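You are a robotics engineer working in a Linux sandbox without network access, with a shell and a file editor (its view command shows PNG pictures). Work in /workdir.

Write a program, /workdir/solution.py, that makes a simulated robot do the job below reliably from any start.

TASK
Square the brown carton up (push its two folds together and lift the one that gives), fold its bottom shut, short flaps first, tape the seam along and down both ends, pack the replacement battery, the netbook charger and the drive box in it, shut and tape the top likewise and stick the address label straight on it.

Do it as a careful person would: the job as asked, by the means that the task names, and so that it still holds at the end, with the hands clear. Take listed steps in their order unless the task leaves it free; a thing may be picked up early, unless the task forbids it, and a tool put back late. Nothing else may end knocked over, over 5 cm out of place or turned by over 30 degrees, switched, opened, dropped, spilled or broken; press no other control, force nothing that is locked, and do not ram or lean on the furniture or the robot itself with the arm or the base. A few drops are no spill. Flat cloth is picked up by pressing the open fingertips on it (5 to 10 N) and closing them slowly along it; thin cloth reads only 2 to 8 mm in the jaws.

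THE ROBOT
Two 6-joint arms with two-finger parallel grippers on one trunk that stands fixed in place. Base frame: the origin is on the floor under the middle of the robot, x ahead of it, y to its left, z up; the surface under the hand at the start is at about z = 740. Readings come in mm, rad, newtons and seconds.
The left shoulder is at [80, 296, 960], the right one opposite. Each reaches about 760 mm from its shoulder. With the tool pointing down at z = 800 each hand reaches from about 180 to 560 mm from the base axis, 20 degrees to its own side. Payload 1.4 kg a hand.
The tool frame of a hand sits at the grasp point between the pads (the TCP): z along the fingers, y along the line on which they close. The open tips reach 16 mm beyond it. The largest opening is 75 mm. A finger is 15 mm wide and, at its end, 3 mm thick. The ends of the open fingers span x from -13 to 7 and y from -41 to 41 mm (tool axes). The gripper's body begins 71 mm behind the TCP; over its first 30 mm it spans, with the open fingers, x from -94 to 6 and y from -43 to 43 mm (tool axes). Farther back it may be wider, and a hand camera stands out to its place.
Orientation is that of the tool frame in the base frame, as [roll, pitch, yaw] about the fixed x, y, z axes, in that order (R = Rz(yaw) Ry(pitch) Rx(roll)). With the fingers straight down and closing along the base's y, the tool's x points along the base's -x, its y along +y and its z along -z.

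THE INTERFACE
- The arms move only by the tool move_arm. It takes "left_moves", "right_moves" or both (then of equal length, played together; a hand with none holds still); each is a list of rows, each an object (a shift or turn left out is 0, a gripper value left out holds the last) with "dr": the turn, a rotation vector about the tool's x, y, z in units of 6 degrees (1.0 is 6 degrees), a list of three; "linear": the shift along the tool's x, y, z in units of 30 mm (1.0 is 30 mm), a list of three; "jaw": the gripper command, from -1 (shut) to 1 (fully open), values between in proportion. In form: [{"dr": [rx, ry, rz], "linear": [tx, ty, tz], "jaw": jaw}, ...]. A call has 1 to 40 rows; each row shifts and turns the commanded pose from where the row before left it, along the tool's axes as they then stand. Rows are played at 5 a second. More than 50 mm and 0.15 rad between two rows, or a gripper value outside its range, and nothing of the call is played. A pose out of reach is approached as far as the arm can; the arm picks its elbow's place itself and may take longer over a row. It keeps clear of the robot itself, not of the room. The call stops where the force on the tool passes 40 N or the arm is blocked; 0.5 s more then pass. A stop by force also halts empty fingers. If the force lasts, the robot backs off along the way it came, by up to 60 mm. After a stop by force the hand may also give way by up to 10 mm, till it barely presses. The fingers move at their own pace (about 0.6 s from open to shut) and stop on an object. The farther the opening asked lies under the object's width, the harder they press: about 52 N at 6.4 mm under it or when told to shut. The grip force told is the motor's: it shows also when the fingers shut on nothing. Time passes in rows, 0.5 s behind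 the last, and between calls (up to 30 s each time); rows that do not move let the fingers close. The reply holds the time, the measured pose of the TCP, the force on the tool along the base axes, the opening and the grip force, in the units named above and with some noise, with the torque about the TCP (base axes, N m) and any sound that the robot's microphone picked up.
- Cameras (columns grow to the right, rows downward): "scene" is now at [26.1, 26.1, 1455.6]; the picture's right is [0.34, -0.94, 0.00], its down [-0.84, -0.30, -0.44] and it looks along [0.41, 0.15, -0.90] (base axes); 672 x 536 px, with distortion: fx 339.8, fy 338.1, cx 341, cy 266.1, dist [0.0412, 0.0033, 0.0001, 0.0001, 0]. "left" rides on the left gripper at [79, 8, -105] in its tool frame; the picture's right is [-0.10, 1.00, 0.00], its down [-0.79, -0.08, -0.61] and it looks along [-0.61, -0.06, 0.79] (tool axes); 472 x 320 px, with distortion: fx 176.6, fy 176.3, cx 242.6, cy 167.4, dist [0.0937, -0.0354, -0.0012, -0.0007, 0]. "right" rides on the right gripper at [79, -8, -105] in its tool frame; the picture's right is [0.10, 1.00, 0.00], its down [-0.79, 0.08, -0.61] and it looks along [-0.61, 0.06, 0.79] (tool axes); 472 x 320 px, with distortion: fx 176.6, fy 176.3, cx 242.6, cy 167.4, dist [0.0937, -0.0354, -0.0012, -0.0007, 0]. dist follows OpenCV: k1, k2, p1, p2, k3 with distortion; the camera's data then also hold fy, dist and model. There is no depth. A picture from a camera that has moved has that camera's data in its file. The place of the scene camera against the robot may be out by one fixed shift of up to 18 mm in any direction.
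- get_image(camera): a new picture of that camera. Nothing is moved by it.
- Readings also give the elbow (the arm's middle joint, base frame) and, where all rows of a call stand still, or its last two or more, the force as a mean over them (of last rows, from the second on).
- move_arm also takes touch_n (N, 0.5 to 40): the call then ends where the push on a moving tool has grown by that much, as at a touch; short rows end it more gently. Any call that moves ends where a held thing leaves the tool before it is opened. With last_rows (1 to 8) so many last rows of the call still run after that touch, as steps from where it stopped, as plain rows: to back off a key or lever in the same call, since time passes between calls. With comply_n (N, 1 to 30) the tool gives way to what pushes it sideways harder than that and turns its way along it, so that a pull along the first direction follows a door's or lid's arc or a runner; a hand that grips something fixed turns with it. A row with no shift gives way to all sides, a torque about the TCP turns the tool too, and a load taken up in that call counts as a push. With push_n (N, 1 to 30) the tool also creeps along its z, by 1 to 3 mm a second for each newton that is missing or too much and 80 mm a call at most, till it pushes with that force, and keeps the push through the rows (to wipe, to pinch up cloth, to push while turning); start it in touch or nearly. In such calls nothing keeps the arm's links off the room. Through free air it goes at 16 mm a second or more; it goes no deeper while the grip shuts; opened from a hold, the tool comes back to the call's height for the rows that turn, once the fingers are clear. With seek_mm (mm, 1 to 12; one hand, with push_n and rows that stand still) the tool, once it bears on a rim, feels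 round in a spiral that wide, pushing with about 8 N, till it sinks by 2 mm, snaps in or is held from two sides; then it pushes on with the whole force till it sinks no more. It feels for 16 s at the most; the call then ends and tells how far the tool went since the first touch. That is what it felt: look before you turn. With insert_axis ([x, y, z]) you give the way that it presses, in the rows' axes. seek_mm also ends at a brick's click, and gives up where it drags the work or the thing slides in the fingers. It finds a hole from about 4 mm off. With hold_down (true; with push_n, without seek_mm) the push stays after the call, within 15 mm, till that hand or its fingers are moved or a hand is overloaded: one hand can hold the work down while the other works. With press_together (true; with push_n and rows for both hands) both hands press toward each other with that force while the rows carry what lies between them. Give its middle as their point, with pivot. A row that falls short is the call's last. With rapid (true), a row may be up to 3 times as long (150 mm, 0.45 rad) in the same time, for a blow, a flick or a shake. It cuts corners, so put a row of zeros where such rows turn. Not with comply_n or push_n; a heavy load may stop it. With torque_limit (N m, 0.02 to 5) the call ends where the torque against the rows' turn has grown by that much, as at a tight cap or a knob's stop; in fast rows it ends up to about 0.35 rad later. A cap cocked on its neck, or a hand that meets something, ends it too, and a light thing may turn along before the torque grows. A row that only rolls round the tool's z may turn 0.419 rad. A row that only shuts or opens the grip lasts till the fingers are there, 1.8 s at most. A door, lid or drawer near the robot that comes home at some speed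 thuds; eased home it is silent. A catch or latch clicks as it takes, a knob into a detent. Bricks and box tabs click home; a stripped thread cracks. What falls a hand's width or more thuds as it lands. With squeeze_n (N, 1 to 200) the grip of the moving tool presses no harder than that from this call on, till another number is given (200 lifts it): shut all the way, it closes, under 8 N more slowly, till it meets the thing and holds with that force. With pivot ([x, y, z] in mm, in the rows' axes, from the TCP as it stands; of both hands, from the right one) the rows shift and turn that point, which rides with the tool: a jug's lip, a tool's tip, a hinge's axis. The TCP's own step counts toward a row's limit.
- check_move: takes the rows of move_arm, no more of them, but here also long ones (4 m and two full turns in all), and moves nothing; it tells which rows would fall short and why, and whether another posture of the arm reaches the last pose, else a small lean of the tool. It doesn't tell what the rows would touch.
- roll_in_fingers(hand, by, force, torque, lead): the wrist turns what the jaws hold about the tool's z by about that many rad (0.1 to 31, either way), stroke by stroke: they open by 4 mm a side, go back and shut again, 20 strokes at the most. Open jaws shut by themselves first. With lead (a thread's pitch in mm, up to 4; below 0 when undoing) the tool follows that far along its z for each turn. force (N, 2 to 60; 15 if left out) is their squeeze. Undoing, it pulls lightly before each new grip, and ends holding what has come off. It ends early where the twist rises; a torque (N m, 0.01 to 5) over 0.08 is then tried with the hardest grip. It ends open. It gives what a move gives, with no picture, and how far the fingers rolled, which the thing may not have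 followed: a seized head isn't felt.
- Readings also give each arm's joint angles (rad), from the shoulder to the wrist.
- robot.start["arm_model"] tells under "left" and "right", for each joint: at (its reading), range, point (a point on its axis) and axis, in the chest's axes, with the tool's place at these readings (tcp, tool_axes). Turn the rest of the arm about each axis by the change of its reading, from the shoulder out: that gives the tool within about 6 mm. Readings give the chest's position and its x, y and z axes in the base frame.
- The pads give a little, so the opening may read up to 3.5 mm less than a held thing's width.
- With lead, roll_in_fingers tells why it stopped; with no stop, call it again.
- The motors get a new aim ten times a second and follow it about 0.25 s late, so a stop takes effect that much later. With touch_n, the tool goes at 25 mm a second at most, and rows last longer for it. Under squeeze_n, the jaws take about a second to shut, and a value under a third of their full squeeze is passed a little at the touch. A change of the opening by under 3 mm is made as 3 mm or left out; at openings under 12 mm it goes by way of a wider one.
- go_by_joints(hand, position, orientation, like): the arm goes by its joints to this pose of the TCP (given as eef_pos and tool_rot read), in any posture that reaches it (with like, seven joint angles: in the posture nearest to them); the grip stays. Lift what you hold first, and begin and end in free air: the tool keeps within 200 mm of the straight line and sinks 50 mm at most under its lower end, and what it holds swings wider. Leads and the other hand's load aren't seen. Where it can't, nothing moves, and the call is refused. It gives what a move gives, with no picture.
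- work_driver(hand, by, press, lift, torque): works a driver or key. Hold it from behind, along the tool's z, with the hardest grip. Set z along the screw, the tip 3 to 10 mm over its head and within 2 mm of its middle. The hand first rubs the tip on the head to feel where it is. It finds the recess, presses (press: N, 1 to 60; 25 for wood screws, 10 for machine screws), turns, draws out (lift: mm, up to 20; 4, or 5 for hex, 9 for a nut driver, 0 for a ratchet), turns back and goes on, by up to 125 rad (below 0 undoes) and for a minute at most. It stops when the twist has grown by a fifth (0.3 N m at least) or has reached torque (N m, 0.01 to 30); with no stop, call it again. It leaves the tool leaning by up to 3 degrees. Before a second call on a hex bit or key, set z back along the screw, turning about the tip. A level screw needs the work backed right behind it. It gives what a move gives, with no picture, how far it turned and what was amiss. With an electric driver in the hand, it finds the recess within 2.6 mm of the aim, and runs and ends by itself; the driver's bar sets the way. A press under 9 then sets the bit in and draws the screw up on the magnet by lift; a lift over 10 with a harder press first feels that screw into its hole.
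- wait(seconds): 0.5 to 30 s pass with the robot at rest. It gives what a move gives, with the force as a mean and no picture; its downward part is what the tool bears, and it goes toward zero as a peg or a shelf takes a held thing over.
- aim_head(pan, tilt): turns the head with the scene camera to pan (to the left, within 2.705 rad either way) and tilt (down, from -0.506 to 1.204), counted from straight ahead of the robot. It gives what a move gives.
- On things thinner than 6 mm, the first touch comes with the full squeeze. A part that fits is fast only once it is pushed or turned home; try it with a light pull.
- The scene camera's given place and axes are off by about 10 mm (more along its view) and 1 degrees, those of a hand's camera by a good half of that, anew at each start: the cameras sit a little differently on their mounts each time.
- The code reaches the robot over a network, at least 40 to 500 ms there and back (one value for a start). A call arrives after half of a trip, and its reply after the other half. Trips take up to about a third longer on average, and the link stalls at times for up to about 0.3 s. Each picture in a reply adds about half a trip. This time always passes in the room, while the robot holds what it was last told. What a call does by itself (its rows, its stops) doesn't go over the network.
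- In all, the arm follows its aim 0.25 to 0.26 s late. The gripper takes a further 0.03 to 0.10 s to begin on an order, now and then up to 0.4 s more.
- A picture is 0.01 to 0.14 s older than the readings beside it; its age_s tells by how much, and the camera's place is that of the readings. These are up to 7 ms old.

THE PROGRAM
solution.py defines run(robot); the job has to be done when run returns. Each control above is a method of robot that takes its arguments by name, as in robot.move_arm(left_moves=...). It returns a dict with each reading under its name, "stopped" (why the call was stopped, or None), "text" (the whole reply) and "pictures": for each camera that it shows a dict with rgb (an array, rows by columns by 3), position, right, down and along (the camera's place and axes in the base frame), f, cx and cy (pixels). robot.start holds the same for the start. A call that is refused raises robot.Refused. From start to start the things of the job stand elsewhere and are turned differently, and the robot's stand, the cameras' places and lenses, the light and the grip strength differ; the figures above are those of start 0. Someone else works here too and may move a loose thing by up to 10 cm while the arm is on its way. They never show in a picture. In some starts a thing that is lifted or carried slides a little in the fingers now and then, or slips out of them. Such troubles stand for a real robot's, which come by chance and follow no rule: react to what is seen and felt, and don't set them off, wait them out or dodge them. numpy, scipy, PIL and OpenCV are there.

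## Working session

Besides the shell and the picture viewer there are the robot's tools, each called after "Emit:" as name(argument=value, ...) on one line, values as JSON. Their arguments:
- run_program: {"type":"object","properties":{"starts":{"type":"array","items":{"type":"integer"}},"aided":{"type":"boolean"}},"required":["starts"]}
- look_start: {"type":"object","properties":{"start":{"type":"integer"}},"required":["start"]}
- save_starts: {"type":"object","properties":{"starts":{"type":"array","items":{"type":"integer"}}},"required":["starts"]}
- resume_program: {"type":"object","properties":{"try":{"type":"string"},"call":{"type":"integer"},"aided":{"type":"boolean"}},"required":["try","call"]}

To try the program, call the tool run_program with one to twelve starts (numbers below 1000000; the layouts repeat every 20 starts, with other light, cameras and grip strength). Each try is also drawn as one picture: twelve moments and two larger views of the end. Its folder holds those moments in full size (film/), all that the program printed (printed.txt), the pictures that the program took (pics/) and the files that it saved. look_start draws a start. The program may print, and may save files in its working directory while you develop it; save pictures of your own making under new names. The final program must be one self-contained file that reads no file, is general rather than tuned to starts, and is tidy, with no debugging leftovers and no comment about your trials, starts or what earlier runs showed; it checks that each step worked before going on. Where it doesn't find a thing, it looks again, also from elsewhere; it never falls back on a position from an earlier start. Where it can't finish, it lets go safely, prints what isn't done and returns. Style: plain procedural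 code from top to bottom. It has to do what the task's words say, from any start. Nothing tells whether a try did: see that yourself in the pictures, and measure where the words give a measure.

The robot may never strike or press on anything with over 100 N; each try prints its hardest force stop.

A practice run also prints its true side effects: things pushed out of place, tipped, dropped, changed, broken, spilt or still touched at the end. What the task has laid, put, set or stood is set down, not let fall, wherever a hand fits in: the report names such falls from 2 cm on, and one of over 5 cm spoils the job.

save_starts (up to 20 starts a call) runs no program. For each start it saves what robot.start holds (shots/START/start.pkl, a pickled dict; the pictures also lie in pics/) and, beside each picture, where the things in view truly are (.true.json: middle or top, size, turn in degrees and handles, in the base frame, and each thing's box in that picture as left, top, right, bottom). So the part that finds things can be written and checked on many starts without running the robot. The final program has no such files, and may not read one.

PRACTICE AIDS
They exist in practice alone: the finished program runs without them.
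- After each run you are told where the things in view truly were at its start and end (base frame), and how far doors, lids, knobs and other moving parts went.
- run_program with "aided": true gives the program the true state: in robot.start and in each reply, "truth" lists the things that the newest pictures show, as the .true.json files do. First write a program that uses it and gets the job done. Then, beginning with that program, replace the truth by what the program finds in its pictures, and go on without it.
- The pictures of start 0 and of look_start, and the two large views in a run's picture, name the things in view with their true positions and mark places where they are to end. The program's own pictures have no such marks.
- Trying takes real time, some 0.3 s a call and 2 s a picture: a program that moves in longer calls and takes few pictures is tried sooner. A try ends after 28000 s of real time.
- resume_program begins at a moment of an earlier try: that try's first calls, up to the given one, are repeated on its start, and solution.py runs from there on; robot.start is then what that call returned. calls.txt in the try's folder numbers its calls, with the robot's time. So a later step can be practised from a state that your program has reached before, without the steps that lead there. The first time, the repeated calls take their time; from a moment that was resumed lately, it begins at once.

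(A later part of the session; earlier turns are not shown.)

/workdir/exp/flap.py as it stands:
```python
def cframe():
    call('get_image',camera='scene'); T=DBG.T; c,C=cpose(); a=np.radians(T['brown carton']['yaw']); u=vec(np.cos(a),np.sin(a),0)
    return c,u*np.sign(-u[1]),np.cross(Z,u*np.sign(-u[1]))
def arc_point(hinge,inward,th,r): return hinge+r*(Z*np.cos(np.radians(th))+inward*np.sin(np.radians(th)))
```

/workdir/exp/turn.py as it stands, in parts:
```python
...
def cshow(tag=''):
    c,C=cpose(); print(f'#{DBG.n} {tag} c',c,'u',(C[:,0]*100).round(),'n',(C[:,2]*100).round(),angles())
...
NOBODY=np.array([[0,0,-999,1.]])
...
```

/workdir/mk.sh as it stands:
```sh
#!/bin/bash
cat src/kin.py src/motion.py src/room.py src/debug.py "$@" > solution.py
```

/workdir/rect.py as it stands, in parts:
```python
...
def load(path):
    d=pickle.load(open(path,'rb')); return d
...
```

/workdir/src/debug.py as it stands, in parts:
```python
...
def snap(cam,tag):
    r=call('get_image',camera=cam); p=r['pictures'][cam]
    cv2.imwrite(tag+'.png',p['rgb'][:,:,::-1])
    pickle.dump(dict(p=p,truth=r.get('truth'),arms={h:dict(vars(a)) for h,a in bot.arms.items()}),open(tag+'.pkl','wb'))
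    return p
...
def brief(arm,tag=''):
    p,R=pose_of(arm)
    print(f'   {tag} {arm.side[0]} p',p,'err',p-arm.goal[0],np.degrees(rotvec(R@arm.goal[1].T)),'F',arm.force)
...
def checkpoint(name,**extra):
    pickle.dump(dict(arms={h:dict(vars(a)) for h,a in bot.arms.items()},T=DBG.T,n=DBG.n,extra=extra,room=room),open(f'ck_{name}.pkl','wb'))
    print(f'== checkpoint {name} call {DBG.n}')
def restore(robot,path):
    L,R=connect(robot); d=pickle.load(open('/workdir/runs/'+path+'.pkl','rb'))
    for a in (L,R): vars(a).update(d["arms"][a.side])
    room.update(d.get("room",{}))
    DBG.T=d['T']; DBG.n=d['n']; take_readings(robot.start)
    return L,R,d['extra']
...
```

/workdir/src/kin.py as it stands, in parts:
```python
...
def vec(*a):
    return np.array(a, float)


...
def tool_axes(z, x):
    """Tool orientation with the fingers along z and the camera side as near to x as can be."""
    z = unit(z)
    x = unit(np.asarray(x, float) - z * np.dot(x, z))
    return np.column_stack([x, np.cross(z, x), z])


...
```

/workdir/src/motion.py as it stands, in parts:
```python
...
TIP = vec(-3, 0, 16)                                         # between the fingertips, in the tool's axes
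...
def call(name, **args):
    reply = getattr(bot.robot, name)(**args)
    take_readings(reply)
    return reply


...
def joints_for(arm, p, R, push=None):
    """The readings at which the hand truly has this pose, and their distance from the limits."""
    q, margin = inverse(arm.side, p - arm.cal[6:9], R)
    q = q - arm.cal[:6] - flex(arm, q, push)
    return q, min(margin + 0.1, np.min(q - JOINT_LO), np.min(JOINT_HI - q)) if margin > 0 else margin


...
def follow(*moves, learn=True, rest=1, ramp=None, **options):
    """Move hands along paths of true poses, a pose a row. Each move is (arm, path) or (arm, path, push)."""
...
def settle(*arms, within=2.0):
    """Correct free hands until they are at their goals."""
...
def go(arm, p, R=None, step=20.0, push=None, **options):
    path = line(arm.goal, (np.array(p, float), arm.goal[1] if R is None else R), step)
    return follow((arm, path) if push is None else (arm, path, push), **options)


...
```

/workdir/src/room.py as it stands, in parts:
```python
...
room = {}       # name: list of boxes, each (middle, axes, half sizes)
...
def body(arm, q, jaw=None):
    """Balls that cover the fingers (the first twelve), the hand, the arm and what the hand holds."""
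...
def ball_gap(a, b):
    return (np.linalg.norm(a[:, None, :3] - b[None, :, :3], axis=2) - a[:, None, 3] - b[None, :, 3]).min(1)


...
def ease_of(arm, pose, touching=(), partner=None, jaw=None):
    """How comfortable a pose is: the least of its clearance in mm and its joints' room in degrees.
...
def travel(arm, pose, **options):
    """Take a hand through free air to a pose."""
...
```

```bash
cd /workdir && cat exp/sq2.py exp/fork.py exp/flap.py exp/e28.py exp/gun.py; head -30 exp/turn.py; tail -30 runs/032_start3/printed.txt; ls runs/032_start3
```

```text
def tz(a): return (pose_of(a)[0]+pose_of(a)[1]@vec(-3,0,16))[2]
def square(L,R):
    call('aim_head',pan=0,tilt=1.0); call('get_image',camera='scene'); truth_room()
    for a in (L,R): park(a)
    call('get_image',camera='scene'); truth_room()
    L.jaw,R.jaw=0,50
    c,u,w=frame(); D=tool_axes(-Z,-w)
    RL=turn(w,-30)@D; edge=vec(-3,25*np.sign(u@D[:,1]),16); R.point=edge
    def right(p,tilt=18): T=turn(w,tilt)@D; return p-T@edge,T
    def left(p): return p-RL@TIP,RL
    def both(pl,pr,step=8,fl=0*Z,fr=0*Z,hold=0,**k):
        return follow((L,line(L.goal,left(pl),step)+[left(pl)]*hold,fl),(R,line(R.goal,right(pr),step)+[right(pr)]*hold,fr),**k)
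    pl=c-u*113+Z*741; pr=c+u*250+Z*741
    travel(L,left(pl+Z*25-u*6)); travel(R,right(pr+Z*25+u*6)); settle(L,R)
    both(pl-Z*9-u*6,pr-Z*9+u*6,5,learn=False,rest=2)
    zl,zr=tz(L),(pose_of(R)[0]+pose_of(R)[1]@edge)[2]
    pl=pl+Z*(zl-741+1.5); pr=pr+Z*(zr-741+8)
    both(pl-u*7+Z*3,pr+u*7+Z*3,3,learn=False); 
    both(pl-u*6,pr+u*6,3,learn=False); settle(R,L,within=1.0)
    both(pl,pr,3,u*6,-u*6,3,learn=False); print('heights',zl,zr,tz(L)-zl,(pose_of(R)[0]+pose_of(R)[1]@edge)[2]-zr)
    both(pl,pr,3,u*20,-u*20,3,learn=False)
    for h in (10,20): both(pl,pr+Z*h,3,u*21,-u*21,3,learn=False); carton('lift'); brief(R)
    if ang()<5: raise Trouble('flat')
    A=c+u*110+Z*(zr+2); F=c-u*110+Z*(zr+2)
    def arc(th):
        h=A+140*(u*np.cos(np.radians(th))+Z*np.sin(np.radians(th)))
        return right(h+u*np.interp(th,[0,90],[0,3])-Z*np.interp(th,[20,90],[0,4]),np.interp(th,[20,90],[18,3])), unit(F-h)
    last=10
    for th,f in ((15,14),(25,8),(45,6),(70,5),(90,5),(100,6)):
        path=[arc(t)[0] for t in np.arange(last+2.5,th+.1,2.5)]; last=th
        d=arc(th)[1]
        if th>80: d=unit(d-Z*(0.6 if th==90 else 2))
        follow((L,[L.goal]*len(path),u*f*(-d@u)),(R,path,d*f),learn=False); carton('th%d'%th); brief(R)
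    go(L,L.goal[0]-u*25+Z*40,push=0*Z,learn=False); go(L,L.goal[0]-u*90+Z*90); carton('left away'); 
    for th in (115,138):
        path=[arc(t)[0] for t in np.arange(last+2.5,th+.1,2.5)]; last=th
        follow((R,path,-Z*5),learn=False); carton('th%d'%th); brief(R)
    call('wait',seconds=3)
    follow((R,[arc(t)[0] for t in np.arange(135,92,-2.5)],-Z*1),learn=False); carton('back')
    go(R,R.goal[0]+u*15+Z*40,push=0*Z,learn=False); R.point=TIP; carton('off')
def fork_turn(arm,c,u,c1,u1,psi=50,rest_z=856):
    """lying carton, flaps toward -w; stand it up with these flaps on top"""
    w=np.cross(Z,u); H=c-w*45; H[2]=884.5
    room['carton']=[(c,np.column_stack([u,w,Z]),vec(113,116,73))]
    yaw=np.degrees(np.arctan2(np.cross(u,u1)[2],u@u1)); w1=np.cross(Z,u1)
    def tool(u,psi,al,ro): return turn(u,-psi)@tool_axes(np.cross(Z,u)*np.cos(np.radians(al))+u*np.sin(np.radians(al)),u*ro)
    def ab(u,psi): w=np.cross(Z,u); return turn(u,-psi)@w,turn(u,-psi)@Z
    a,b=ab(u,psi); p1=H-w*14+Z*4-16*a-37.5*b
    H1=c1+w1*71.5; H1[2]=rest_z+45; a1,b1=ab(u1,85); p3=H1-a1*46
    best=(-99,)
    for al in range(-30,31,10):
        for ro in (1,-1):
            e=min(ease_of(arm,P,touching=('carton',),jaw=j) for P,j in (((p1,tool(u,psi,al,ro)),75),((p1-a*50,tool(u,psi,al,ro)),75),((p3+Z*40,tool(u1,85,al,ro)),0)))-abs(al)/4
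            if e>best[0]: best=(e,al,ro)
    print(best); al,ro=best[1:]; T=tool(u,psi,al,ro); T1=tool(u1,85,al,ro); arm.jaw=75
    travel(arm,(p1-a*55,T)); settle(arm); go(arm,p1,step=8); settle(arm); cshow('fork'); snap(arm.side,'f0')
    arm.jaw=0; follow((arm,line(arm.goal,(p1+b*36+Z*15,T),7)),ramp=75,learn=False,squeeze_n=25); cshow('closed'); print(arm.width); snap(arm.side,'f1')
    go(arm,arm.goal[0]+Z*50,step=10); cshow('up')
    go(arm,p3+Z*40,T1,step=12); cshow('hang'); print(arm.width); snap('scene','f2')
    go(arm,p3,step=6); cshow('down'); brief(arm)
    set_jaw(arm,30); cshow('open'); go(arm,p3-T1[:,2]*70,step=10); cshow('free')
def cframe():
    call('get_image',camera='scene'); T=DBG.T; c,C=cpose(); a=np.radians(T['brown carton']['yaw']); u=vec(np.cos(a),np.sin(a),0)
    return c,u*np.sign(-u[1]),np.cross(Z,u*np.sign(-u[1]))
def arc_point(hinge,inward,th,r): return hinge+r*(Z*np.cos(np.radians(th))+inward*np.sin(np.radians(th)))
def run(robot):
    L,R,_=restore(robot,'031_start3/ck_a'); c,u,w=cframe(); c[2]=0; room['carton']=[(c+Z*856,np.column_stack([u,w,Z]),vec(113,73,116))]
    L.jaw=R.jaw=0; S=((L,u),(R,-u)); T={}
    for a,inw in S: T[a.side]=tool_axes(-Z+inw*0.42+w*0.35,-w)
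    def P(a,inw,th,r=None):
        r=np.interp(th,[0,90],[56,46]) if r is None else r
        p=arc_point(c-inw*111.5+Z*898,inw,th,r)+4*(Z*np.sin(np.radians(th))-inw*np.cos(np.radians(th)))
        return p-T[a.side]@TIP,T[a.side]
    print([[round(ease_of(a,P(a,inw,th),touching=('carton',))) for th in (-15,40,90,135)] for a,inw in S])
    for a,inw in S: travel(a,P(a,inw,-20))
    settle(L,R); last=-20
    for top,hold in ((92,0),(92,10),(115,0),(135,0),(135,8),(150,0)):
        follow(*[(a,[P(a,inw,th) for th in np.arange(last,top+1,6)]+[P(a,inw,top)]) for a,inw in S],learn=False); cshow('at%d'%top)
        if hold: call('wait',seconds=hold)
        last=max(-20,top-90)
        follow(*[(a,[P(a,inw,th) for th in np.arange(top,last-1,-8)]) for a,inw in S],learn=False); cshow('  off')
    call('wait',seconds=20); cshow('20s'); 
    for a,inw in S: go(a,a.goal[0]+Z*60-inw*60)
    snap('scene','s1'); checkpoint('a')
ROLLER=vec(142,-50,0); GCOM=vec(20,0,0)
def grip(beta,camside,gx=-55):
    z=vec(np.sin(np.radians(beta)),0,-np.cos(np.radians(beta)))
    return vec(gx,-17.5,0),tool_axes(z,camside*X)
def hand_for(o,G,gr): return o+G@gr[0],G@gr[1]
def gun_from(arm,gr):
    p,R=pose_of(arm); G=R@gr[1].T; return p-G@gr[0],G
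def roller_pose(r,s,eps):
    e=np.radians(eps); gx=-(np.cos(e)*s+np.sin(e)*Z); gz=np.cross(Z,s); G=np.column_stack([gx,np.cross(gz,gx),gz])
    return r-G@ROLLER,G
def take(R,gr):
    g,G=gunframe(); p,T=hand_for(g,G,gr); R.jaw=50
    follow((R,swing(R,R.goal,(p-T[:,2]*70,T)))); settle(R); go(R,p,step=10); settle(R); set_jaw(R,0)
    R.load=(4.5,gr[1].T@(GCOM-gr[0]))
def put(R,gr,o,G):
    p,T=hand_for(o,G,gr)
    go(R,R.goal[0]+Z*25,step=8); go(R,p+Z*25,T); settle(R); go(R,p,step=6); R.load=None; go(R,p,learn=False); set_jaw(R,50); go(R,p-T[:,2]*80)
def regrasp(R):
    g,G=gunframe(); g1=grip(0,-1,-60); take(R,g1)
    G2=turn(Z,50); put(R,g1,g+G@vec(35,9,0)-G2@vec(35,9,0),G2)
    call('get_image',camera='right'); print(DBG.T['red tape gun'])
    gr=grip(30,1); g,G=gunframe(); p,T=hand_for(g,G,gr)
    follow((R,swing(R,R.goal,(p-T[:,2]*70+Z*30,T))))
    take(R,gr); brief(R); print(R.width,DBG.T['red tape gun'])
    go(R,R.goal[0]+Z*150,step=12)
    return gr
GUN_BALLS=np.array([(x,-17.5,0,18) for x in range(-140,-20,22)]+[(35+28*np.cos(a),9+28*np.sin(a),0,36) for a in np.arange(6)*np.pi/3]+[(105,-20,z,18) for z in(-15,15)]+[(142,-50,z,13) for z in(-17,0,17)],float)
def hold_gun(R,gr):
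    R.holds=np.c_[(GUN_BALLS[:,:3]-gr[0])@gr[1],GUN_BALLS[:,3]]; room.pop('red tape gun',None)
def cpose():
    T=DBG.T; f=np.array(T['brown carton']['centre']); 
    b=T['brown carton back wall']; n=-unit(b['axis']); v=f-np.array(b['centre']); v=unit(v-n*(v@n))
    return (f+np.array(b['centre']))/2, np.column_stack([np.cross(v,n),v,n])
def cshow(tag=''):
    c,C=cpose(); print(f'#{DBG.n} {tag} c',c,'u',(C[:,0]*100).round(),'n',(C[:,2]*100).round(),angles())
def wall_grip(inward,d,gam,cam):
    z=inward*np.cos(np.radians(gam))+d*np.sin(np.radians(gam))
    return tool_axes(z,cam*(inward*np.sin(np.radians(gam))-d*np.cos(np.radians(gam))))
NOBODY=np.array([[0,0,-999,1.]])
def turn_over(L,R,c0,u,total,c1,u1=None,force=6,lift=900):
    yaw=0 if u1 is None else np.degrees(np.arctan2(np.cross(u,u1)[2],u@u1))
    stations=[(c0,np.eye(3))]+[(np.r_[(c0+(c1-c0)*k)[:2],lift],turn(Z,yaw*k)@turn(u,total*k)) for k in np.linspace(0,1,5)]+[(c1,turn(Z,yaw)@turn(u,total))]
    G={}
    for arm,inward in ((L,u),(R,-u)):
        best=(-99,)
        for gam in (20,30,40):
            for cam in (1,-1):
                for de in range(0,360,10):
                    T0=wall_grip(inward,turn(u,de)@-Z,gam,cam); e=99
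                    if cam<0 and gam>30: continue
                    for c,M in stations:
                        T=M@T0; e=min(e,ease_of(arm,(c-M@inward*113-T@TIP,T),partner=NOBODY,jaw=55,touching=('table',)))
                        if e<best[0]: break
                    if e>best[0]: best=(e,T0,gam,cam,de)
        print(arm.side,round(best[0]),best[2:]); G[arm.side]=(inward,best[1]); arm.jaw=55
    def at(arm,c,M,off=0):
        inward,T0=G[arm.side]; T=M@T0
        return c-M@inward*(113+off)-T@vec(-3,0,16),T
    I=np.eye(3); room['carton']=[(c0,np.column_stack([u,np.cross(Z,u),Z]),vec(113,116,c0[2]-740))]
[[62, 33, -8, -28], [62, 33, -8, -28]]
#63 at92 c [426. -44. 856.] u [  -7. -100.    0.] n [  -0.   -0. -100.] lbf:77 lw:87 rbf:76
#64   off c [414.5 -45.5 856. ] u [  -9. -100.    0.] n [  -0.   -0. -100.] lbf:38 lw:86 rbf:38
#65 at92 c [418.5 -46.5 856. ] u [  -8. -100.    0.] n [  -0.   -0. -100.] btf:2 lbf:77 lw:87 rbf:76
#67   off c [412.5 -46.  856. ] u [  -8. -100.    0.] n [  -0.   -0. -100.] btf:2 lbf:45 lw:87 rbf:45
#68 at115 c [416.  -46.5 856. ] u [  -8. -100.    0.] n [  -0.   -0. -100.] btf:3 lbf:99 lw:87 rbf:95
#69   off c [409. -45. 856.] u [  -7. -100.    0.] n [  -0.   -0. -100.] btf:3 lbf:52 lw:87 rbf:50
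#70 at135 c [417.5 -45.  856. ] u [  -7. -100.    0.] n [  -0.   -0. -100.] btf:7 lbf:111 lw:87 rbf:96
#71   off c [407.5 -45.  856. ] u [  -7. -100.    0.] n [  -0.   -0. -100.] btf:7 lbf:60 lw:87 rbf:54
#72 at135 c [415.5 -44.5 856.5] u [  -8. -100.    0.] n [  -1.   -0. -100.] btf:7 lbf:111 lw:87 rbf:95
#74   off c [405.5 -44.  856. ] u [  -7. -100.    0.] n [  -0.   -0. -100.] btf:7 lbf:66 lw:88 rbf:56
#75 at150 c [416.5 -44.  857. ] u [  -8. -100.    0.] n [  -2.   -0. -100.] btf:7 lbf:122 lw:87 rbf:97
#76   off c [404.5 -43.5 856. ] u [  -8. -100.    0.] n [  -0.   -0. -100.] btf:7 lbf:71 lw:88 rbf:65
#77 20s c [404.5 -43.  856. ] u [  -8. -100.    0.] n [  -0.   -0. -100.] btf:7 lbf:70 lw:87 rbf:62
== checkpoint a call 80
calls.txt
ck_a.pkl
film
film.png
pics
printed.txt
s1.pkl
s1.png
solution.py
```

View /workdir/start0/pics/000_scene.png

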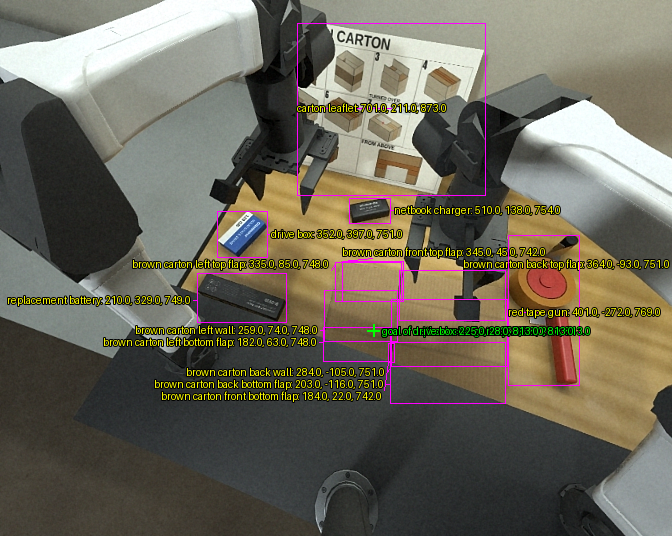

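View /workdir/runs/032_start3/s1.png

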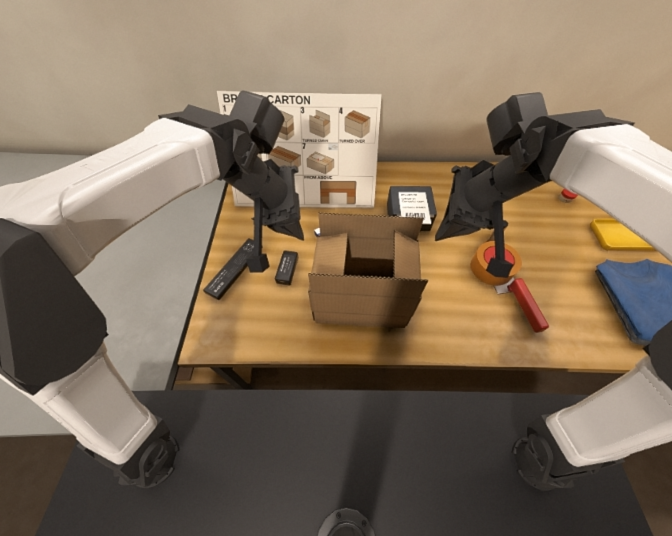

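```bash
cd /workdir && cat scan6.py off.py; python3 -c "
import pickle
d=pickle.load(open('runs/032_start3/s1.pkl','rb'))
for t in d['truth']: print(t)
"; ls pics tmp | head -80
```

```text
exec(open('off.py').read()); exec(open('exp/gun.py').read())
K=[(-125,-45,85),(-125,12,80),(-30,12,65),(125,12,38),(125,-50,35),(125,-50,58)]
def grip2(beta,cam,side,gx):
    z=vec(np.sin(np.radians(beta)),0,-side*np.cos(np.radians(beta)))
    return vec(gx,-17.5,0),tool_axes(z,cam*X)
def ev(arm,xc,yc,az,gr):
    s=turn(Z,az)@X; c=vec(xc,yc,0); m=99
    for top in (835,905):
        for k in K:
            q,mm=joints_for(arm,*hand_for(*roller_pose(c+s*k[0]+Z*(top+k[1]),s,k[2]),gr)); m=min(m,np.degrees(mm)*1.5)
            if m<0: return m
            b=body(arm,q); m=min(m,box_gap(b,CHEST).min(),box_gap(b,NECK).min())
    return m
for arm in (R,L):
  for side in (1,-1):
    for cam in (1,-1):
      print(arm.side,'side',side,'cam',cam)
      for xc in (320,380,440):
        res=[]
        for az in range(-180,180,15):
          best=(-99,)
          for beta in (-15,0,15,30,45):
            gr=grip2(beta,cam,side,-55); hold_gun(arm,gr); arm.jaw=22
            for yc in (-120,-40,40,120):
                best=max(best,(round(ev(arm,xc,yc,az,gr)),beta,yc))
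          if best[0]>8: res.append('az%d:%d(b%d,y%d)'%((az,)+best))
        if res: print('   ',xc,*res)
for f in ('kin','motion','room'): exec(open(f'/workdir/src/{f}.py').read())
np.set_printoptions(precision=1,suppress=True,linewidth=170)
bot.arms={s:SimpleNamespace(side=s,bias=np.zeros(6),drive=np.zeros(6),cal=np.zeros(15),load=None,holds=(),push=np.zeros(3),point=TIP,jaw=40.,q=vec(-0.95,0,1.25,1.2,np.pi/2,0)) for s in SIDES}
L,R=bot.arms['left'],bot.arms['right']
{'name': 'brown carton', 'centre': [333.0, -37.0, 856.0], 'size': [220.0, 91.0, 4.0], 'yaw': -93.0, 'tilt': 90, 'foot_top_z': [811.0, 902.0]}
{'name': 'replacement battery', 'centre': [490.0, 289.0, 749.0], 'size': [188.0, 46.0, 18.0], 'yaw': -27.0, 'tilt': 0, 'foot_top_z': [740.0, 758.0]}
{'name': 'brown carton inside', 'top': [405.0, -41.0, 896.0], 'size': [208.0, 128.0], 'yaw': -93.0}
{'name': 'netbook charger', 'centre': [488.0, 151.0, 754.0], 'size': [92.0, 40.0, 28.0], 'yaw': -9.0, 'tilt': 0, 'foot_top_z': [740.0, 768.0]}
{'name': 'drive box', 'centre': [614.0, 28.0, 751.0], 'size': [100.0, 56.0, 22.0], 'yaw': 123.0, 'tilt': 0, 'foot_top_z': [740.0, 762.0]}
{'name': 'address label', 'centre': [650.0, -190.0, 815.0], 'size': [76.0, 114.0, 0.0], 'yaw': -90.0, 'tilt': 0, 'foot_top_z': [814.0, 816.0]}
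{'name': 'brown carton right bottom flap', 'centre': [401.0, -125.0, 918.0], 'handles': [[381.0, -101.0, 932.0]], 'moves': 'turns', 'axis': [-1.0, 0.09, 0.0], 'pivot': [399.0, -155.0, 898.0], 'now': 57.2, 'shut_open': [90.0, 0.0]}
{'name': 'brown carton left bottom flap', 'centre': [407.0, 35.0, 910.0], 'handles': [[427.0, 7.0, 920.0]], 'moves': 'turns', 'axis': [1.0, -0.09, 0.0], 'pivot': [410.0, 68.0, 898.0], 'now': 70.1, 'shut_open': [90.0, 0.0]}
{'name': 'brown carton left wall', 'centre': [410.0, 68.0, 856.0], 'moves': 'turns', 'axis': [0.0, 0.0, 1.0], 'pivot': [480.0, 60.0, 856.0], 'now': 87.9, 'shut_open': [90.0, 0.0]}
{'name': 'brown carton right wall', 'centre': [399.0, -155.0, 856.0], 'moves': 'turns', 'axis': [0.0, 0.0, 1.0], 'pivot': [329.0, -147.0, 856.0], 'now': 87.9, 'shut_open': [90.0, 0.0]}
{'name': 'brown carton back bottom flap', 'centre': [477.0, -50.0, 938.0], 'handles': [[476.0, -85.0, 965.0]], 'moves': 'turns', 'axis': [-0.05, -1.0, 0.0], 'pivot': [476.0, -49.0, 902.0], 'now': -1.4, 'shut_open': [90.0, 0.0]}
{'name': 'brown carton front bottom flap', 'centre': [332.0, -37.0, 938.0], 'handles': [[334.0, -2.0, 965.0]], 'moves': 'turns', 'axis': [0.05, 1.0, 0.0], 'pivot': [333.0, -37.0, 902.0], 'now': -0.8, 'shut_open': [90.0, 0.0]}
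{'name': 'brown carton back wall', 'centre': [476.0, -49.0, 856.0], 'moves': 'turns', 'axis': [0.0, 0.0, 1.0], 'pivot': [469.0, -159.0, 856.0], 'now': 92.1, 'shut_open': [90.0, 0.0]}
{'name': 'brown carton left top flap', 'centre': [410.0, 68.0, 779.0], 'handles': [[410.0, 67.0, 752.0]], 'moves': 'turns', 'axis': [-1.0, 0.09, 0.0], 'pivot': [410.0, 68.0, 815.0], 'now': 0.7, 'shut_open': [90.0, 0.0]}
{'name': 'brown carton right top flap', 'centre': [399.0, -154.0, 779.0], 'handles': [[399.0, -154.0, 752.0]], 'moves': 'turns', 'axis': [1.0, -0.09, 0.0], 'pivot': [399.0, -155.0, 815.0], 'now': 1.2, 'shut_open': [90.0, 0.0]}
{'name': 'brown carton front top flap', 'centre': [334.0, -38.0, 775.0], 'handles': [[335.0, -38.0, 748.0]], 'moves': 'turns', 'axis': [-0.05, -1.0, 0.0], 'pivot': [333.0, -37.0, 811.0], 'now': 1.6, 'shut_open': [90.0, 0.0]}
pics:

tmp:
avg_left.png
avg_right.png
body.py
cal_14.pkl
cal_3.pkl
m.png
m1.png
m2.png
```

```bash
cd /workdir && cat > exp/e29.py <<'E'
def run(robot):
    L,R,_=restore(robot,'032_start3/ck_a'); c,u,w=cframe(); c[2]=0; room['carton']=[(c+Z*856,np.column_stack([u,w,Z]),vec(113,73,116))]
    L.jaw=R.jaw=0; S=((L,-w,-u),(R,w,u)); T={}
    for a,inw,sd in S: T[a.side]=tool_axes(-Z-sd*0.7+w*(0.35 if a is R else 0),-w)
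    def P(a,inw,sd,th,r=None):
        r=np.interp(th,[0,90],[56,46]) if r is None else r
        p=arc_point(c-inw*71.5+Z*902+sd*30,inw,th,r)+7*(Z*np.sin(np.radians(th))-inw*np.cos(np.radians(th)))
        return p-T[a.side]@TIP,T[a.side]
    print([[round(ease_of(a,P(a,inw,sd,th),touching=('carton',),partner=NOBODY)) for th in (-15,40,90)] for a,inw,sd in S])
    print([round(ball_gap(*[body(a,joints_for(a,*P(a,inw,sd,th))[0]) for a,inw,sd in S])[12:].min()) for th in (-15,40,90)])
    for a,inw,sd in S: travel(a,P(a,inw,sd,-22))
    settle(L,R); last=-22
    for top,hold in ((30,0),(60,0),(108,0),(108,30),(108,60),(108,150)):
        follow(*[(a,[P(a,inw,sd,th) for th in np.arange(last,top+1,6)]+[P(a,inw,sd,top)]) for a,inw,sd in S],learn=False); cshow('at%d'%top)
        if top<90: last=top; continue
        if not hold: snap('scene','s0'); brief(L); brief(R)
        for k in range(hold//30): call('wait',seconds=30)
        last=15
        follow(*[(a,[P(a,inw,sd,th) for th in np.arange(top,last-1,-8)]) for a,inw,sd in S],learn=False); cshow('  off')
    call('wait',seconds=30); cshow('30s'); 
    for a,inw,sd in S: go(a,a.goal[0]+Z*60+sd*100)
    call('wait',seconds=30); cshow('60s'); 
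    snap('scene','s1'); checkpoint('a')
E
./mk.sh exp/turn.py exp/flap.py exp/e29.py
```

```text
(no output)
```

Emit:
resume_program(try="032_start3", call=80, aided=true)

```text
start 3: the program crashed; ended at 214 s after 1 calls; force stops 0; side effects: none; picture: runs/033_start3/film.png
truly, at the start (base frame, mm): brown carton middle [420.0, -30.0, 742.0], turned -90.0 degrees; replacement battery middle [490.0, 289.0, 749.0], turned -27.0 degrees; brown carton inside top [380.0, -30.0, 813.0], turned -90.0 degrees; netbook charger middle [488.0, 151.0, 754.0], turned -9.0 degrees; drive box middle [614.0, 28.0, 751.0], turned 123.0 degrees; address label middle [650.0, -190.0, 815.0], turned -90.0 degrees; brown carton back bottom flap middle [339.0, -170.0, 751.0], turned to 0.0 degrees (shut 90.0, open 0.0); brown carton front bottom flap middle [339.0, -30.0, 742.0], turned to 0.0 degrees (shut 90.0, open 0.0); brown carton back wall middle [420.0, -170.0, 751.0], turned to 178.0 degrees (shut 90.0, open 0.0); brown carton left bottom flap middle [343.0, 10.0, 748.0], turned to 0.0 degrees (shut 90.0, open 0.0); brown carton left wall middle [420.0, 10.0, 748.0], turned to 2.0 degrees (shut 90.0, open 0.0); brown carton back top flap middle [501.0, -170.0, 751.0], turned to 0.0 degrees (shut 90.0, open 0.0); brown carton front top flap middle [501.0, -30.0, 742.0], turned to 0.0 degrees (shut 90.0, open 0.0); brown carton left top flap middle [497.0, 10.0, 748.0], turned to 0.0 degrees (shut 90.0, open 0.0); red tape gun middle [464.0, -406.0, 769.0], turned 10.0 degrees; label feeder middle [676.0, -190.0, 777.0], turned -90.0 degrees
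truly, at the end (base frame, mm): brown carton middle [333.0, -37.0, 856.0], turned -93.0 degrees; replacement battery middle [490.0, 289.0, 749.0], turned -27.0 degrees; brown carton inside top [405.0, -41.0, 896.0], turned -93.0 degrees; netbook charger middle [488.0, 151.0, 754.0], turned -9.0 degrees; drive box middle [614.0, 28.0, 751.0], turned 123.0 degrees; address label middle [650.0, -190.0, 815.0], turned -90.0 degrees; brown carton right bottom flap middle [401.0, -125.0, 918.0], turned to 57.2 degrees (shut 90.0, open 0.0); brown carton left bottom flap middle [407.0, 35.0, 910.0], turned to 70.1 degrees (shut 90.0, open 0.0); brown carton left wall middle [410.0, 68.0, 856.0], turned to 87.9 degrees (shut 90.0, open 0.0); brown carton right wall middle [399.0, -155.0, 856.0], turned to 87.9 degrees (shut 90.0, open 0.0); brown carton back bottom flap middle [477.0, -50.0, 938.0], turned to -1.4 degrees (shut 90.0, open 0.0); brown carton front bottom flap middle [332.0, -37.0, 938.0], turned to -0.8 degrees (shut 90.0, open 0.0); brown carton back wall middle [476.0, -49.0, 856.0], turned to 92.1 degrees (shut 90.0, open 0.0); brown carton left top flap middle [410.0, 68.0, 779.0], turned to 0.7 degrees (shut 90.0, open 0.0); brown carton right top flap middle [399.0, -154.0, 779.0], turned to 1.2 degrees (shut 90.0, open 0.0); brown carton front top flap middle [334.0, -38.0, 775.0], turned to 1.6 degrees (shut 90.0, open 0.0)
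truly, parts that move: brown carton back bottom flap turns from 90 (shut) to 0 (open) degrees: 0 at the start, -2.4 to 1.3 on the way, -1.4 at the end; brown carton front bottom flap turns from 90 (shut) to 0 (open) degrees: 0 at the start, -0.8 to 0.3 on the way, -0.8 at the end; brown carton back wall turns from 90 (shut) to 0 (open) degrees: 178 at the start, 92 to 178 on the way, 92.1 at the end; brown carton left bottom flap turns from 90 (shut) to 0 (open) degrees: 0 at the start, -0.1 to 122.1 on the way, 70.1 at the end; brown carton left wall turns from 90 (shut) to 0 (open) degrees: 2 at the start, 2 to 88 on the way, 87.9 at the end; brown carton back top flap turns from 90 (shut) to 0 (open) degrees: 0 at the start, -0.3 to 7.7 on the way, 1.1 at the end; brown carton front top flap turns from 90 (shut) to 0 (open) degrees: 0 at the start, -0.1 to 2 on the way, 1.6 at the end; brown carton left top flap turns from 90 (shut) to 0 (open) degrees: 0 at the start, 0 to 0.7 on the way, 0.7 at the end
[[-65, 20, -17], [39, 19, -18]]
[148, 108, 99]
Traceback (most recent call last):
  File "solution.py", line 576, in run
    for a,inw,sd in S: travel(a,P(a,inw,sd,-22))
                       ~~~~~~^^^^^^^^^^^^^^^^^^^
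  File "solution.py", line 427, in travel
    raise Trouble("the %s arm finds no free way" % arm.side)
<run_path>.Trouble: the left arm finds no free way
```

```bash
cd /workdir && cat > dry.py <<'E'
"""dry-run solution.py without the simulator: arms go exactly to their goals; reports joint margins / gaps per follow"""
import sys,pickle,glob,numpy as np
G={'__name__':'x'}; exec(open('solution.py').read(),G)
bot,DBG=G['bot'],G['DBG']
def mk(side): return G['SimpleNamespace'](side=side,bias=np.zeros(6),drive=np.zeros(6),cal=np.zeros(15),load=None,holds=(),push=np.zeros(3),point=G['TIP'],jaw=75.)
def call(name,**a): DBG.n+=1; return {'stopped':None}
def follow(*moves,**k):
    DBG.n+=1; n=max(len(m[1]) for m in moves); wm,wg,wa=99,99,99
    for i in range(n):
        for arm,path,*push in moves:
            arm.goal=path[min(i,len(path)-1)]; arm.q,m=G['joints_for'](arm,*arm.goal); wm=min(wm,np.degrees(m)); arm.aim=arm.goal
        B=[G['body'](a,a.q) for a in bot.arms.values()]
        wa=min(wa,G['ball_gap'](*B).min()); wg=min(wg,*[min(G['box_gap'](b,G['CHEST']).min(),G['box_gap'](b,G['NECK']).min()) for b in B])
    if wm<6 or wg<10 or wa<30: print(f'   !! call {DBG.n} {[m[0].side[0] for m in moves]} margin {wm:.0f} trunk {wg:.0f} arms {wa:.0f}',np.degrees(moves[0][0].q).round() if wm<6 else '')
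def restore(robot,path):
    d=pickle.load(open('/workdir/runs/'+path+'.pkl','rb')); bot.arms={s:mk(s) for s in G['SIDES']}
    for s,a in bot.arms.items(): vars(a).update(d['arms'][s])
    G['room'].update(d.get('room',{})); DBG.T=d['T']; DBG.n=d['n']
    return bot.arms['left'],bot.arms['right'],d['extra']
nop=lambda *a,**k:None
G.update(call=call,follow=follow,restore=restore,snap=nop,checkpoint=nop,brief=nop,cshow=nop,carton=nop,settle=nop,show=nop)
G['run'](None)
E
cat >> exp/flap.py <<'E'
def best_tool(a,tips,zs,xs,touching=('carton',),partner=None,jaw=None,at=TIP):
    best=(-999,)
    for cost,z in zs:
        for x in xs:
            T=tool_axes(z,x); e=99
            for p in tips:
                e=min(e,ease_of(a,(p-T@at,T),touching=touching,partner=partner,jaw=jaw))
                if min(e,25)-cost<best[0]: break
            if min(e,25)-cost>best[0]: best=(min(e,25)-cost,T,e,z,x)
    print('  tool',a.side,round(best[2]),best[3],best[4]); return best[1]
E
python3 - <<'E'
s=open('exp/e29.py').read()
s=s.replace("""    for a,inw,sd in S: T[a.side]=tool_axes(-Z-sd*0.7+w*(0.35 if a is R else 0),-w)
""","").replace("""    print([[round(ease_of(a,P(a,inw,sd,th),touching=('carton',),partner=NOBODY)) for th in (-15,40,90)] for a,inw,sd in S])
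""","""    for a,inw,sd in S:
        T[a.side]=np.eye(3); tips=[P(a,inw,sd,th)[0]+TIP for th in (-22,90)]
        T[a.side]=best_tool(a,tips,[(abs(k-.6)*10+abs(j-.2)*10,-Z-sd*k+inw*j) for k in (.4,.6,.8,1,1.3) for j in (-.1,0,.2,.4)],[-w,-w+u,-w-u,u,-u,w],partner=NOBODY,touching=('carton','flaps'))
""").replace("room['carton']=[(c+Z*856,np.column_stack([u,w,Z]),vec(113,73,116))]","room['carton']=[(c+Z*822,np.column_stack([u,w,Z]),vec(113,73,82))]")
s=s.replace("    for a,inw,sd in S: travel(","    room['flaps']=[(c+Z*856,np.column_stack([u,w,Z]),vec(113,73,116))]\n    for a,inw,sd in S: travel(").replace("    settle(L,R); last=-22","    del room['flaps']; settle(L,R); last=-22")
open('exp/e29.py','w').write(s)
E
./mk.sh exp/turn.py exp/flap.py exp/e29.py && python3 dry.py
```

```text
  tool left 32 [ 0. -1. -1.] [ 0.1  1.  -0. ]
  tool right 56 [ 0.2  0.6 -1. ] [-1.   0.1 -0. ]
[106, 70, 68]
```

Emit:
resume_program(try="032_start3", call=80, aided=true)

```text
start 3: the program ran to its end; ended at 574 s after 31 calls; force stops 0; side effects: none; picture: runs/034_start3/film.png
truly, at the start (base frame, mm): brown carton middle [420.0, -30.0, 742.0], turned -90.0 degrees; replacement battery middle [490.0, 289.0, 749.0], turned -27.0 degrees; brown carton inside top [380.0, -30.0, 813.0], turned -90.0 degrees; netbook charger middle [488.0, 151.0, 754.0], turned -9.0 degrees; drive box middle [614.0, 28.0, 751.0], turned 123.0 degrees; address label middle [650.0, -190.0, 815.0], turned -90.0 degrees; brown carton back bottom flap middle [339.0, -170.0, 751.0], turned to 0.0 degrees (shut 90.0, open 0.0); brown carton front bottom flap middle [339.0, -30.0, 742.0], turned to 0.0 degrees (shut 90.0, open 0.0); brown carton back wall middle [420.0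, -170.0, 751.0], turned to 178.0 degrees (shut 90.0, open 0.0); brown carton left bottom flap middle [343.0, 10.0, 748.0], turned to 0.0 degrees (shut 90.0, open 0.0); brown carton left wall middle [420.0, 10.0, 748.0], turned to 2.0 degrees (shut 90.0, open 0.0); brown carton back top flap middle [501.0, -170.0, 751.0], turned to 0.0 degrees (shut 90.0, open 0.0); brown carton front top flap middle [501.0, -30.0, 742.0], turned to 0.0 degrees (shut 90.0, open 0.0); brown carton left top flap middle [497.0, 10.0, 748.0], turned to 0.0 degrees (shut 90.0, open 0.0); red tape gun middle [464.0, -406.0, 769.0], turned 10.0 degrees; label feeder middle [676.0, -190.0, 777.0], turned -90.0 degrees
truly, at the end (base frame, mm): brown carton middle [325.0, -60.0, 856.0], turned -58.0 degrees; replacement battery middle [490.0, 289.0, 749.0], turned -27.0 degrees; brown carton inside top [386.0, -22.0, 896.0], turned -58.0 degrees; netbook charger middle [488.0, 151.0, 754.0], turned -9.0 degrees; drive box middle [614.0, 28.0, 751.0], turned 123.0 degrees; address label middle [650.0, -190.0, 815.0], turned -90.0 degrees; brown carton back bottom flap middle [449.0, 12.0, 937.0], turned to 1.4 degrees (shut 90.0, open 0.0); brown carton front bottom flap middle [331.0, -56.0, 937.0], turned to 11.1 degrees (shut 90.0, open 0.0); brown carton right bottom flap middle [430.0, -90.0, 912.0], turned to 66.8 degrees (shut 90.0, open 0.0); brown carton left bottom flap middle [346.0, 41.0, 902.0], turned to 83.2 degrees (shut 90.0, open 0.0); brown carton back wall middle [449.0, 13.0, 856.0], turned to 91.8 degrees (shut 90.0, open 0.0); brown carton left wall middle [328.0, 71.0, 856.0], turned to 88.2 degrees (shut 90.0, open 0.0); brown carton right wall middle [447.0, -118.0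, 856.0], turned to 88.2 degrees (shut 90.0, open 0.0); brown carton back top flap middle [444.0, 10.0, 775.0], turned to 8.6 degrees (shut 90.0, open 0.0); brown carton left top flap middle [328.0, 70.0, 779.0], turned to 1.2 degrees (shut 90.0, open 0.0); brown carton front top flap middle [323.0, -62.0, 775.0], turned to -4.0 degrees (shut 90.0, open 0.0)
truly, parts that move: brown carton back bottom flap turns from 90 (shut) to 0 (open) degrees: 0 at the start, -1.4 to 5 on the way, 1.4 at the end; brown carton front bottom flap turns from 90 (shut) to 0 (open) degrees: 0 at the start, -0.8 to 26.6 on the way, 11.1 at the end; brown carton back wall turns from 90 (shut) to 0 (open) degrees: 178 at the start, 90.9 to 178 on the way, 91.8 at the end; brown carton left bottom flap turns from 90 (shut) to 0 (open) degrees: 0 at the start, 0 to 88.1 on the way, 83.2 at the end; brown carton left wall turns from 90 (shut) to 0 (open) degrees: 2 at the start, 2 to 89.1 on the way, 88.2 at the end; brown carton back top flap turns from 90 (shut) to 0 (open) degrees: 0 at the start, 0 to 20.2 on the way, 8.6 at the end; brown carton front top flap turns from 90 (shut) to 0 (open) degrees: 0 at the start, -16.4 to 1.6 on the way, -4 at the end; brown carton left top flap turns from 90 (shut) to 0 (open) degrees: 0 at the start, 0 to 1.3 on the way, 1.2 at the end
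  tool left 32 [ 0. -1. -1.] [ 0.1  1.  -0. ]
  tool right 56 [ 0.2  0.6 -1. ] [-1.   0.1 -0. ]
[106, 70, 68]
#88 at30 c [411.5 -38.5 856. ] u [   6. -100.    0.] n [  -0.   -0. -100.] bbf:4 fbf:6 lbf:70 lw:89 rbf:57
#89 at60 c [418.5 -35.  856. ] u [   8. -100.    0.] n [  -0.   -0. -100.] bbf:4 btf:3 fbf:6 ftf:-3 lbf:70 lw:89 rbf:57
  [90] STOP stopped in row 11 (left hand): the arm was blocked (hand on something outside); the commanded pose is now the measured one
#90 at108 c [437.5 -32.5 854.5] u [   8. -100.   -0.] n [  -2.   -0. -100.] bbf:3 btf:17 fbf:5 ftf:-9 lbf:70 lw:89 rbf:57
    l p [516.7  10.8 968.3] err [0. 0. 0.] [0. 0. 0.] F [ 0.2 -0.4  0.7]
    r p [355.9 -73.4 967.4] err [0. 0. 0.] [0. 0. 0.] F [-2.8 -3.   3.8]
#92   off c [412.5 -34.  856. ] u [ 12. -99.   0.] n [  -0.   -0. -100.] bbf:3 btf:6 fbf:5 lbf:70 lw:88 rbf:57
#93 at108 c [432. -31. 853.] u [ 13. -99.  -0.] n [  -1.   -0. -100.] bbf:3 btf:20 fbf:6 ftf:-16 lbf:70 lw:89 rbf:57
#95   off c [407.  -31.5 856. ] u [ 17. -98.   0.] n [  -0.   -0. -100.] bbf:3 btf:7 fbf:6 lbf:72 lw:88 rbf:58
#96 at108 c [424. -28. 853.] u [ 17. -99.  -0.] n [  -1.   -0. -100.] bbf:3 btf:20 fbf:6 ftf:-15 lbf:72 lw:89 rbf:58
#99   off c [404.5 -28.  856. ] u [ 21. -98.   0.] n [  -0.   -0. -100.] bbf:3 btf:7 fbf:6 lbf:75 lw:88 rbf:61
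#100 at108 c [423.5 -24.5 853. ] u [ 20. -98.  -0.] n [  -1.   -0. -100.] bbf:4 btf:20 fbf:7 ftf:-15 lbf:74 lw:88 rbf:60
#106   off c [395. -33. 856.] u [ 32. -95.   0.] n [  -0.   -0. -100.] bbf:5 btf:8 fbf:16 ftf:-3 lbf:84 lw:88 rbf:74
#107 30s c [395. -33. 856.] u [ 32. -95.   0.] n [  -0.   -0. -100.] bbf:4 btf:8 fbf:14 ftf:-3 lbf:84 lw:88 rbf:72
#110 60s c [387.  -23.5 856. ] u [ 51. -86.   0.] n [  -0.   -0. -100.] btf:8 fbf:11 ftf:-4 lbf:83 lw:88 rbf:66
== checkpoint a call 111
```

```bash
cd /workdir && python3 -c "
import cv2,glob
fs=sorted(glob.glob('runs/034_start3/pics/*scene*.png')); print(fs)
a=cv2.imread('runs/034_start3/s0.png')[60:380,180:540]; b=cv2.imread('runs/034_start3/s1.png')[60:380,180:540]
cv2.imwrite('tmp/m.png',cv2.resize(cv2.hconcat([a,b]),None,fx=1.6,fy=1.6,interpolation=cv2.INTER_CUBIC))"; ls runs/034_start3/film; cat runs/034_start3/calls.txt | sed -n 80,95p | cut -c1-200
```

```text
['runs/034_start3/pics/111_scene.png', 'runs/034_start3/pics/112_scene.png', 'runs/034_start3/pics/123_scene.png', 'runs/034_start3/pics/153_scene.png']
00_214s.png
01_214s.png
02_226s.png
03_238s.png
04_314s.png
05_345s.png
06_413s.png
07_444s.png
08_505s.png
09_539s.png
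10_574s.png
11_574s.png
80 214.0 s get_image
81 214.1 s get_image
82 220.6 s move_arm
83 224.8 s move_arm
84 226.0 s move_arm
85 227.1 s move_arm
86 228.3 s move_arm
87 229.5 s move_arm
88 232.2 s move_arm
89 234.4 s move_arm
90 237.7 s move_arm
91 237.7 s get_image
92 241.7 s move_arm
93 245.8 s move_arm
94 276.4 s wait
95 279.6 s move_arm
```

View /workdir/tmp/m.png

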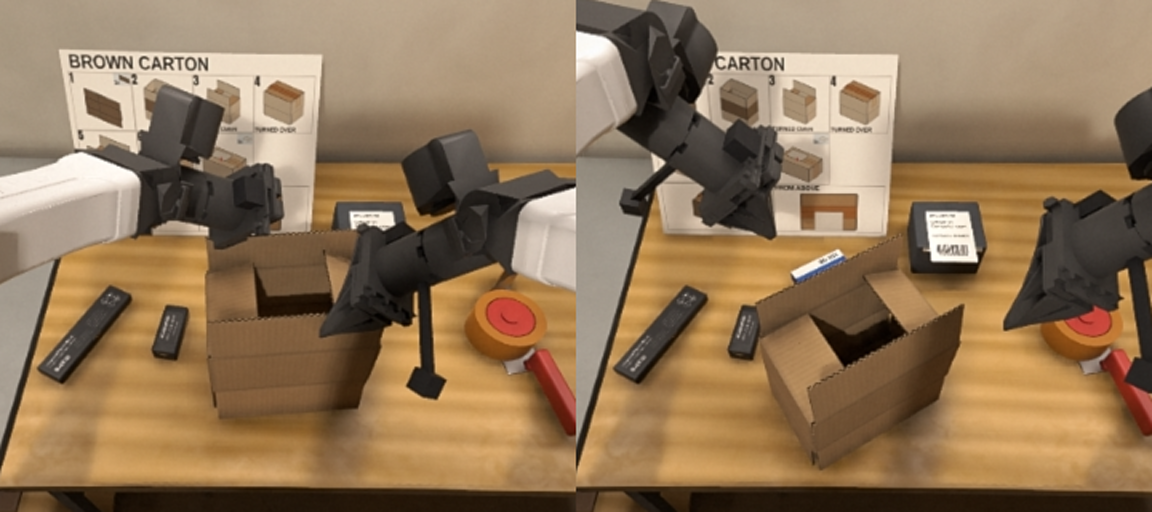

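```bash
cd /workdir
cat > exp/e30.py <<'E'
def run(robot):
    L,R,_=restore(robot,'031_start3/ck_a'); c,u,w=cframe(); c[2]=0; C=np.column_stack([u,w,Z]); room['carton']=[(c+Z*856,C,vec(113,73,116))]
    L.jaw=R.jaw=0; S=((L,u),(R,-u)); T={}
    for a,inw in S: T[a.side]=tool_axes(-Z+inw*0.42,-inw)
    def P(a,inw,th,r=None):
        r=np.interp(th,[0,90,135],[58,50,54]) if r is None else r
        p=arc_point(c-inw*111.5+Z*898,inw,th,r)+3*(Z*np.sin(np.radians(th))-inw*np.cos(np.radians(th)))
        return p-T[a.side]@vec(0,0,16),T[a.side]
    for a,inw in S: travel(a,P(a,inw,-20))
    room['carton']=[(c+Z*856+w*s*71.5,C,vec(113,2,116)) for s in (1,-1)]
    print([[round(ease_of(a,P(a,inw,th),partner=NOBODY)) for th in (-15,40,90,135)] for a,inw in S])
    settle(L,R); last=-20
    for top,hold in ((60,0),(100,0),(120,0),(148,0),(148,30),(148,60),(148,120)):
        follow(*[(a,[P(a,inw,th) for th in np.arange(last,top+1,5)]+[P(a,inw,top)]) for a,inw in S],learn=False); cshow('at%d'%top)
        if top<140: last=top; continue
        if not hold: snap('scene','s0'); brief(L); brief(R)
        for k in range(hold//30): call('wait',seconds=30)
        last=65
        follow(*[(a,[P(a,inw,th) for th in np.arange(top,last-1,-8)]) for a,inw in S],learn=False); cshow('  off')
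    call('wait',seconds=20); cshow('20s'); 
    for a,inw in S: go(a,a.goal[0]+Z*90-inw*80)
    snap('scene','s1'); checkpoint('a')
E
./mk.sh exp/turn.py exp/flap.py exp/e30.py && python3 dry.py
```

```text
[[24, 27, 29, 21], [28, 34, 29, 21]]
   !! call 59 ['l', 'r'] margin 15 trunk 99 arms 29 
   !! call 60 ['l', 'r'] margin 21 trunk 99 arms 15 
   !! call 61 ['l', 'r'] margin 29 trunk 99 arms 15 
   !! call 62 ['l', 'r'] margin 32 trunk 99 arms 22 
   !! call 63 ['l', 'r'] margin 23 trunk 99 arms 15 
   !! call 64 ['l', 'r'] margin 22 trunk 99 arms 15 
   !! call 66 ['l', 'r'] margin 23 trunk 99 arms 15 
   !! call 67 ['l', 'r'] margin 22 trunk 99 arms 15 
   !! call 70 ['l', 'r'] margin 23 trunk 99 arms 15 
   !! call 71 ['l', 'r'] margin 22 trunk 99 arms 15 
   !! call 76 ['l', 'r'] margin 23 trunk 99 arms 15 
   !! call 78 ['l'] margin 1 trunk 99 arms 29 [ 25.  31.  55.  87.  68. -65.]
   !! call 79 ['r'] margin 4 trunk 99 arms 99 [ 13.  20.  69.  84.  66. -75.]
```

```bash
cd /workdir && sed -i 's/-Z+inw\*0.42,-inw/-Z+inw*0.62,-inw/; s/go(a,a.goal\[0\]+Z\*90-inw\*80)/go(a,a.goal[0]+Z*70-inw*80)/' exp/e30.py && ./mk.sh exp/turn.py exp/flap.py exp/e30.py && python3 dry.py
```

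```text
[[34, 40, 26, 21], [32, 42, 26, 21]]
```

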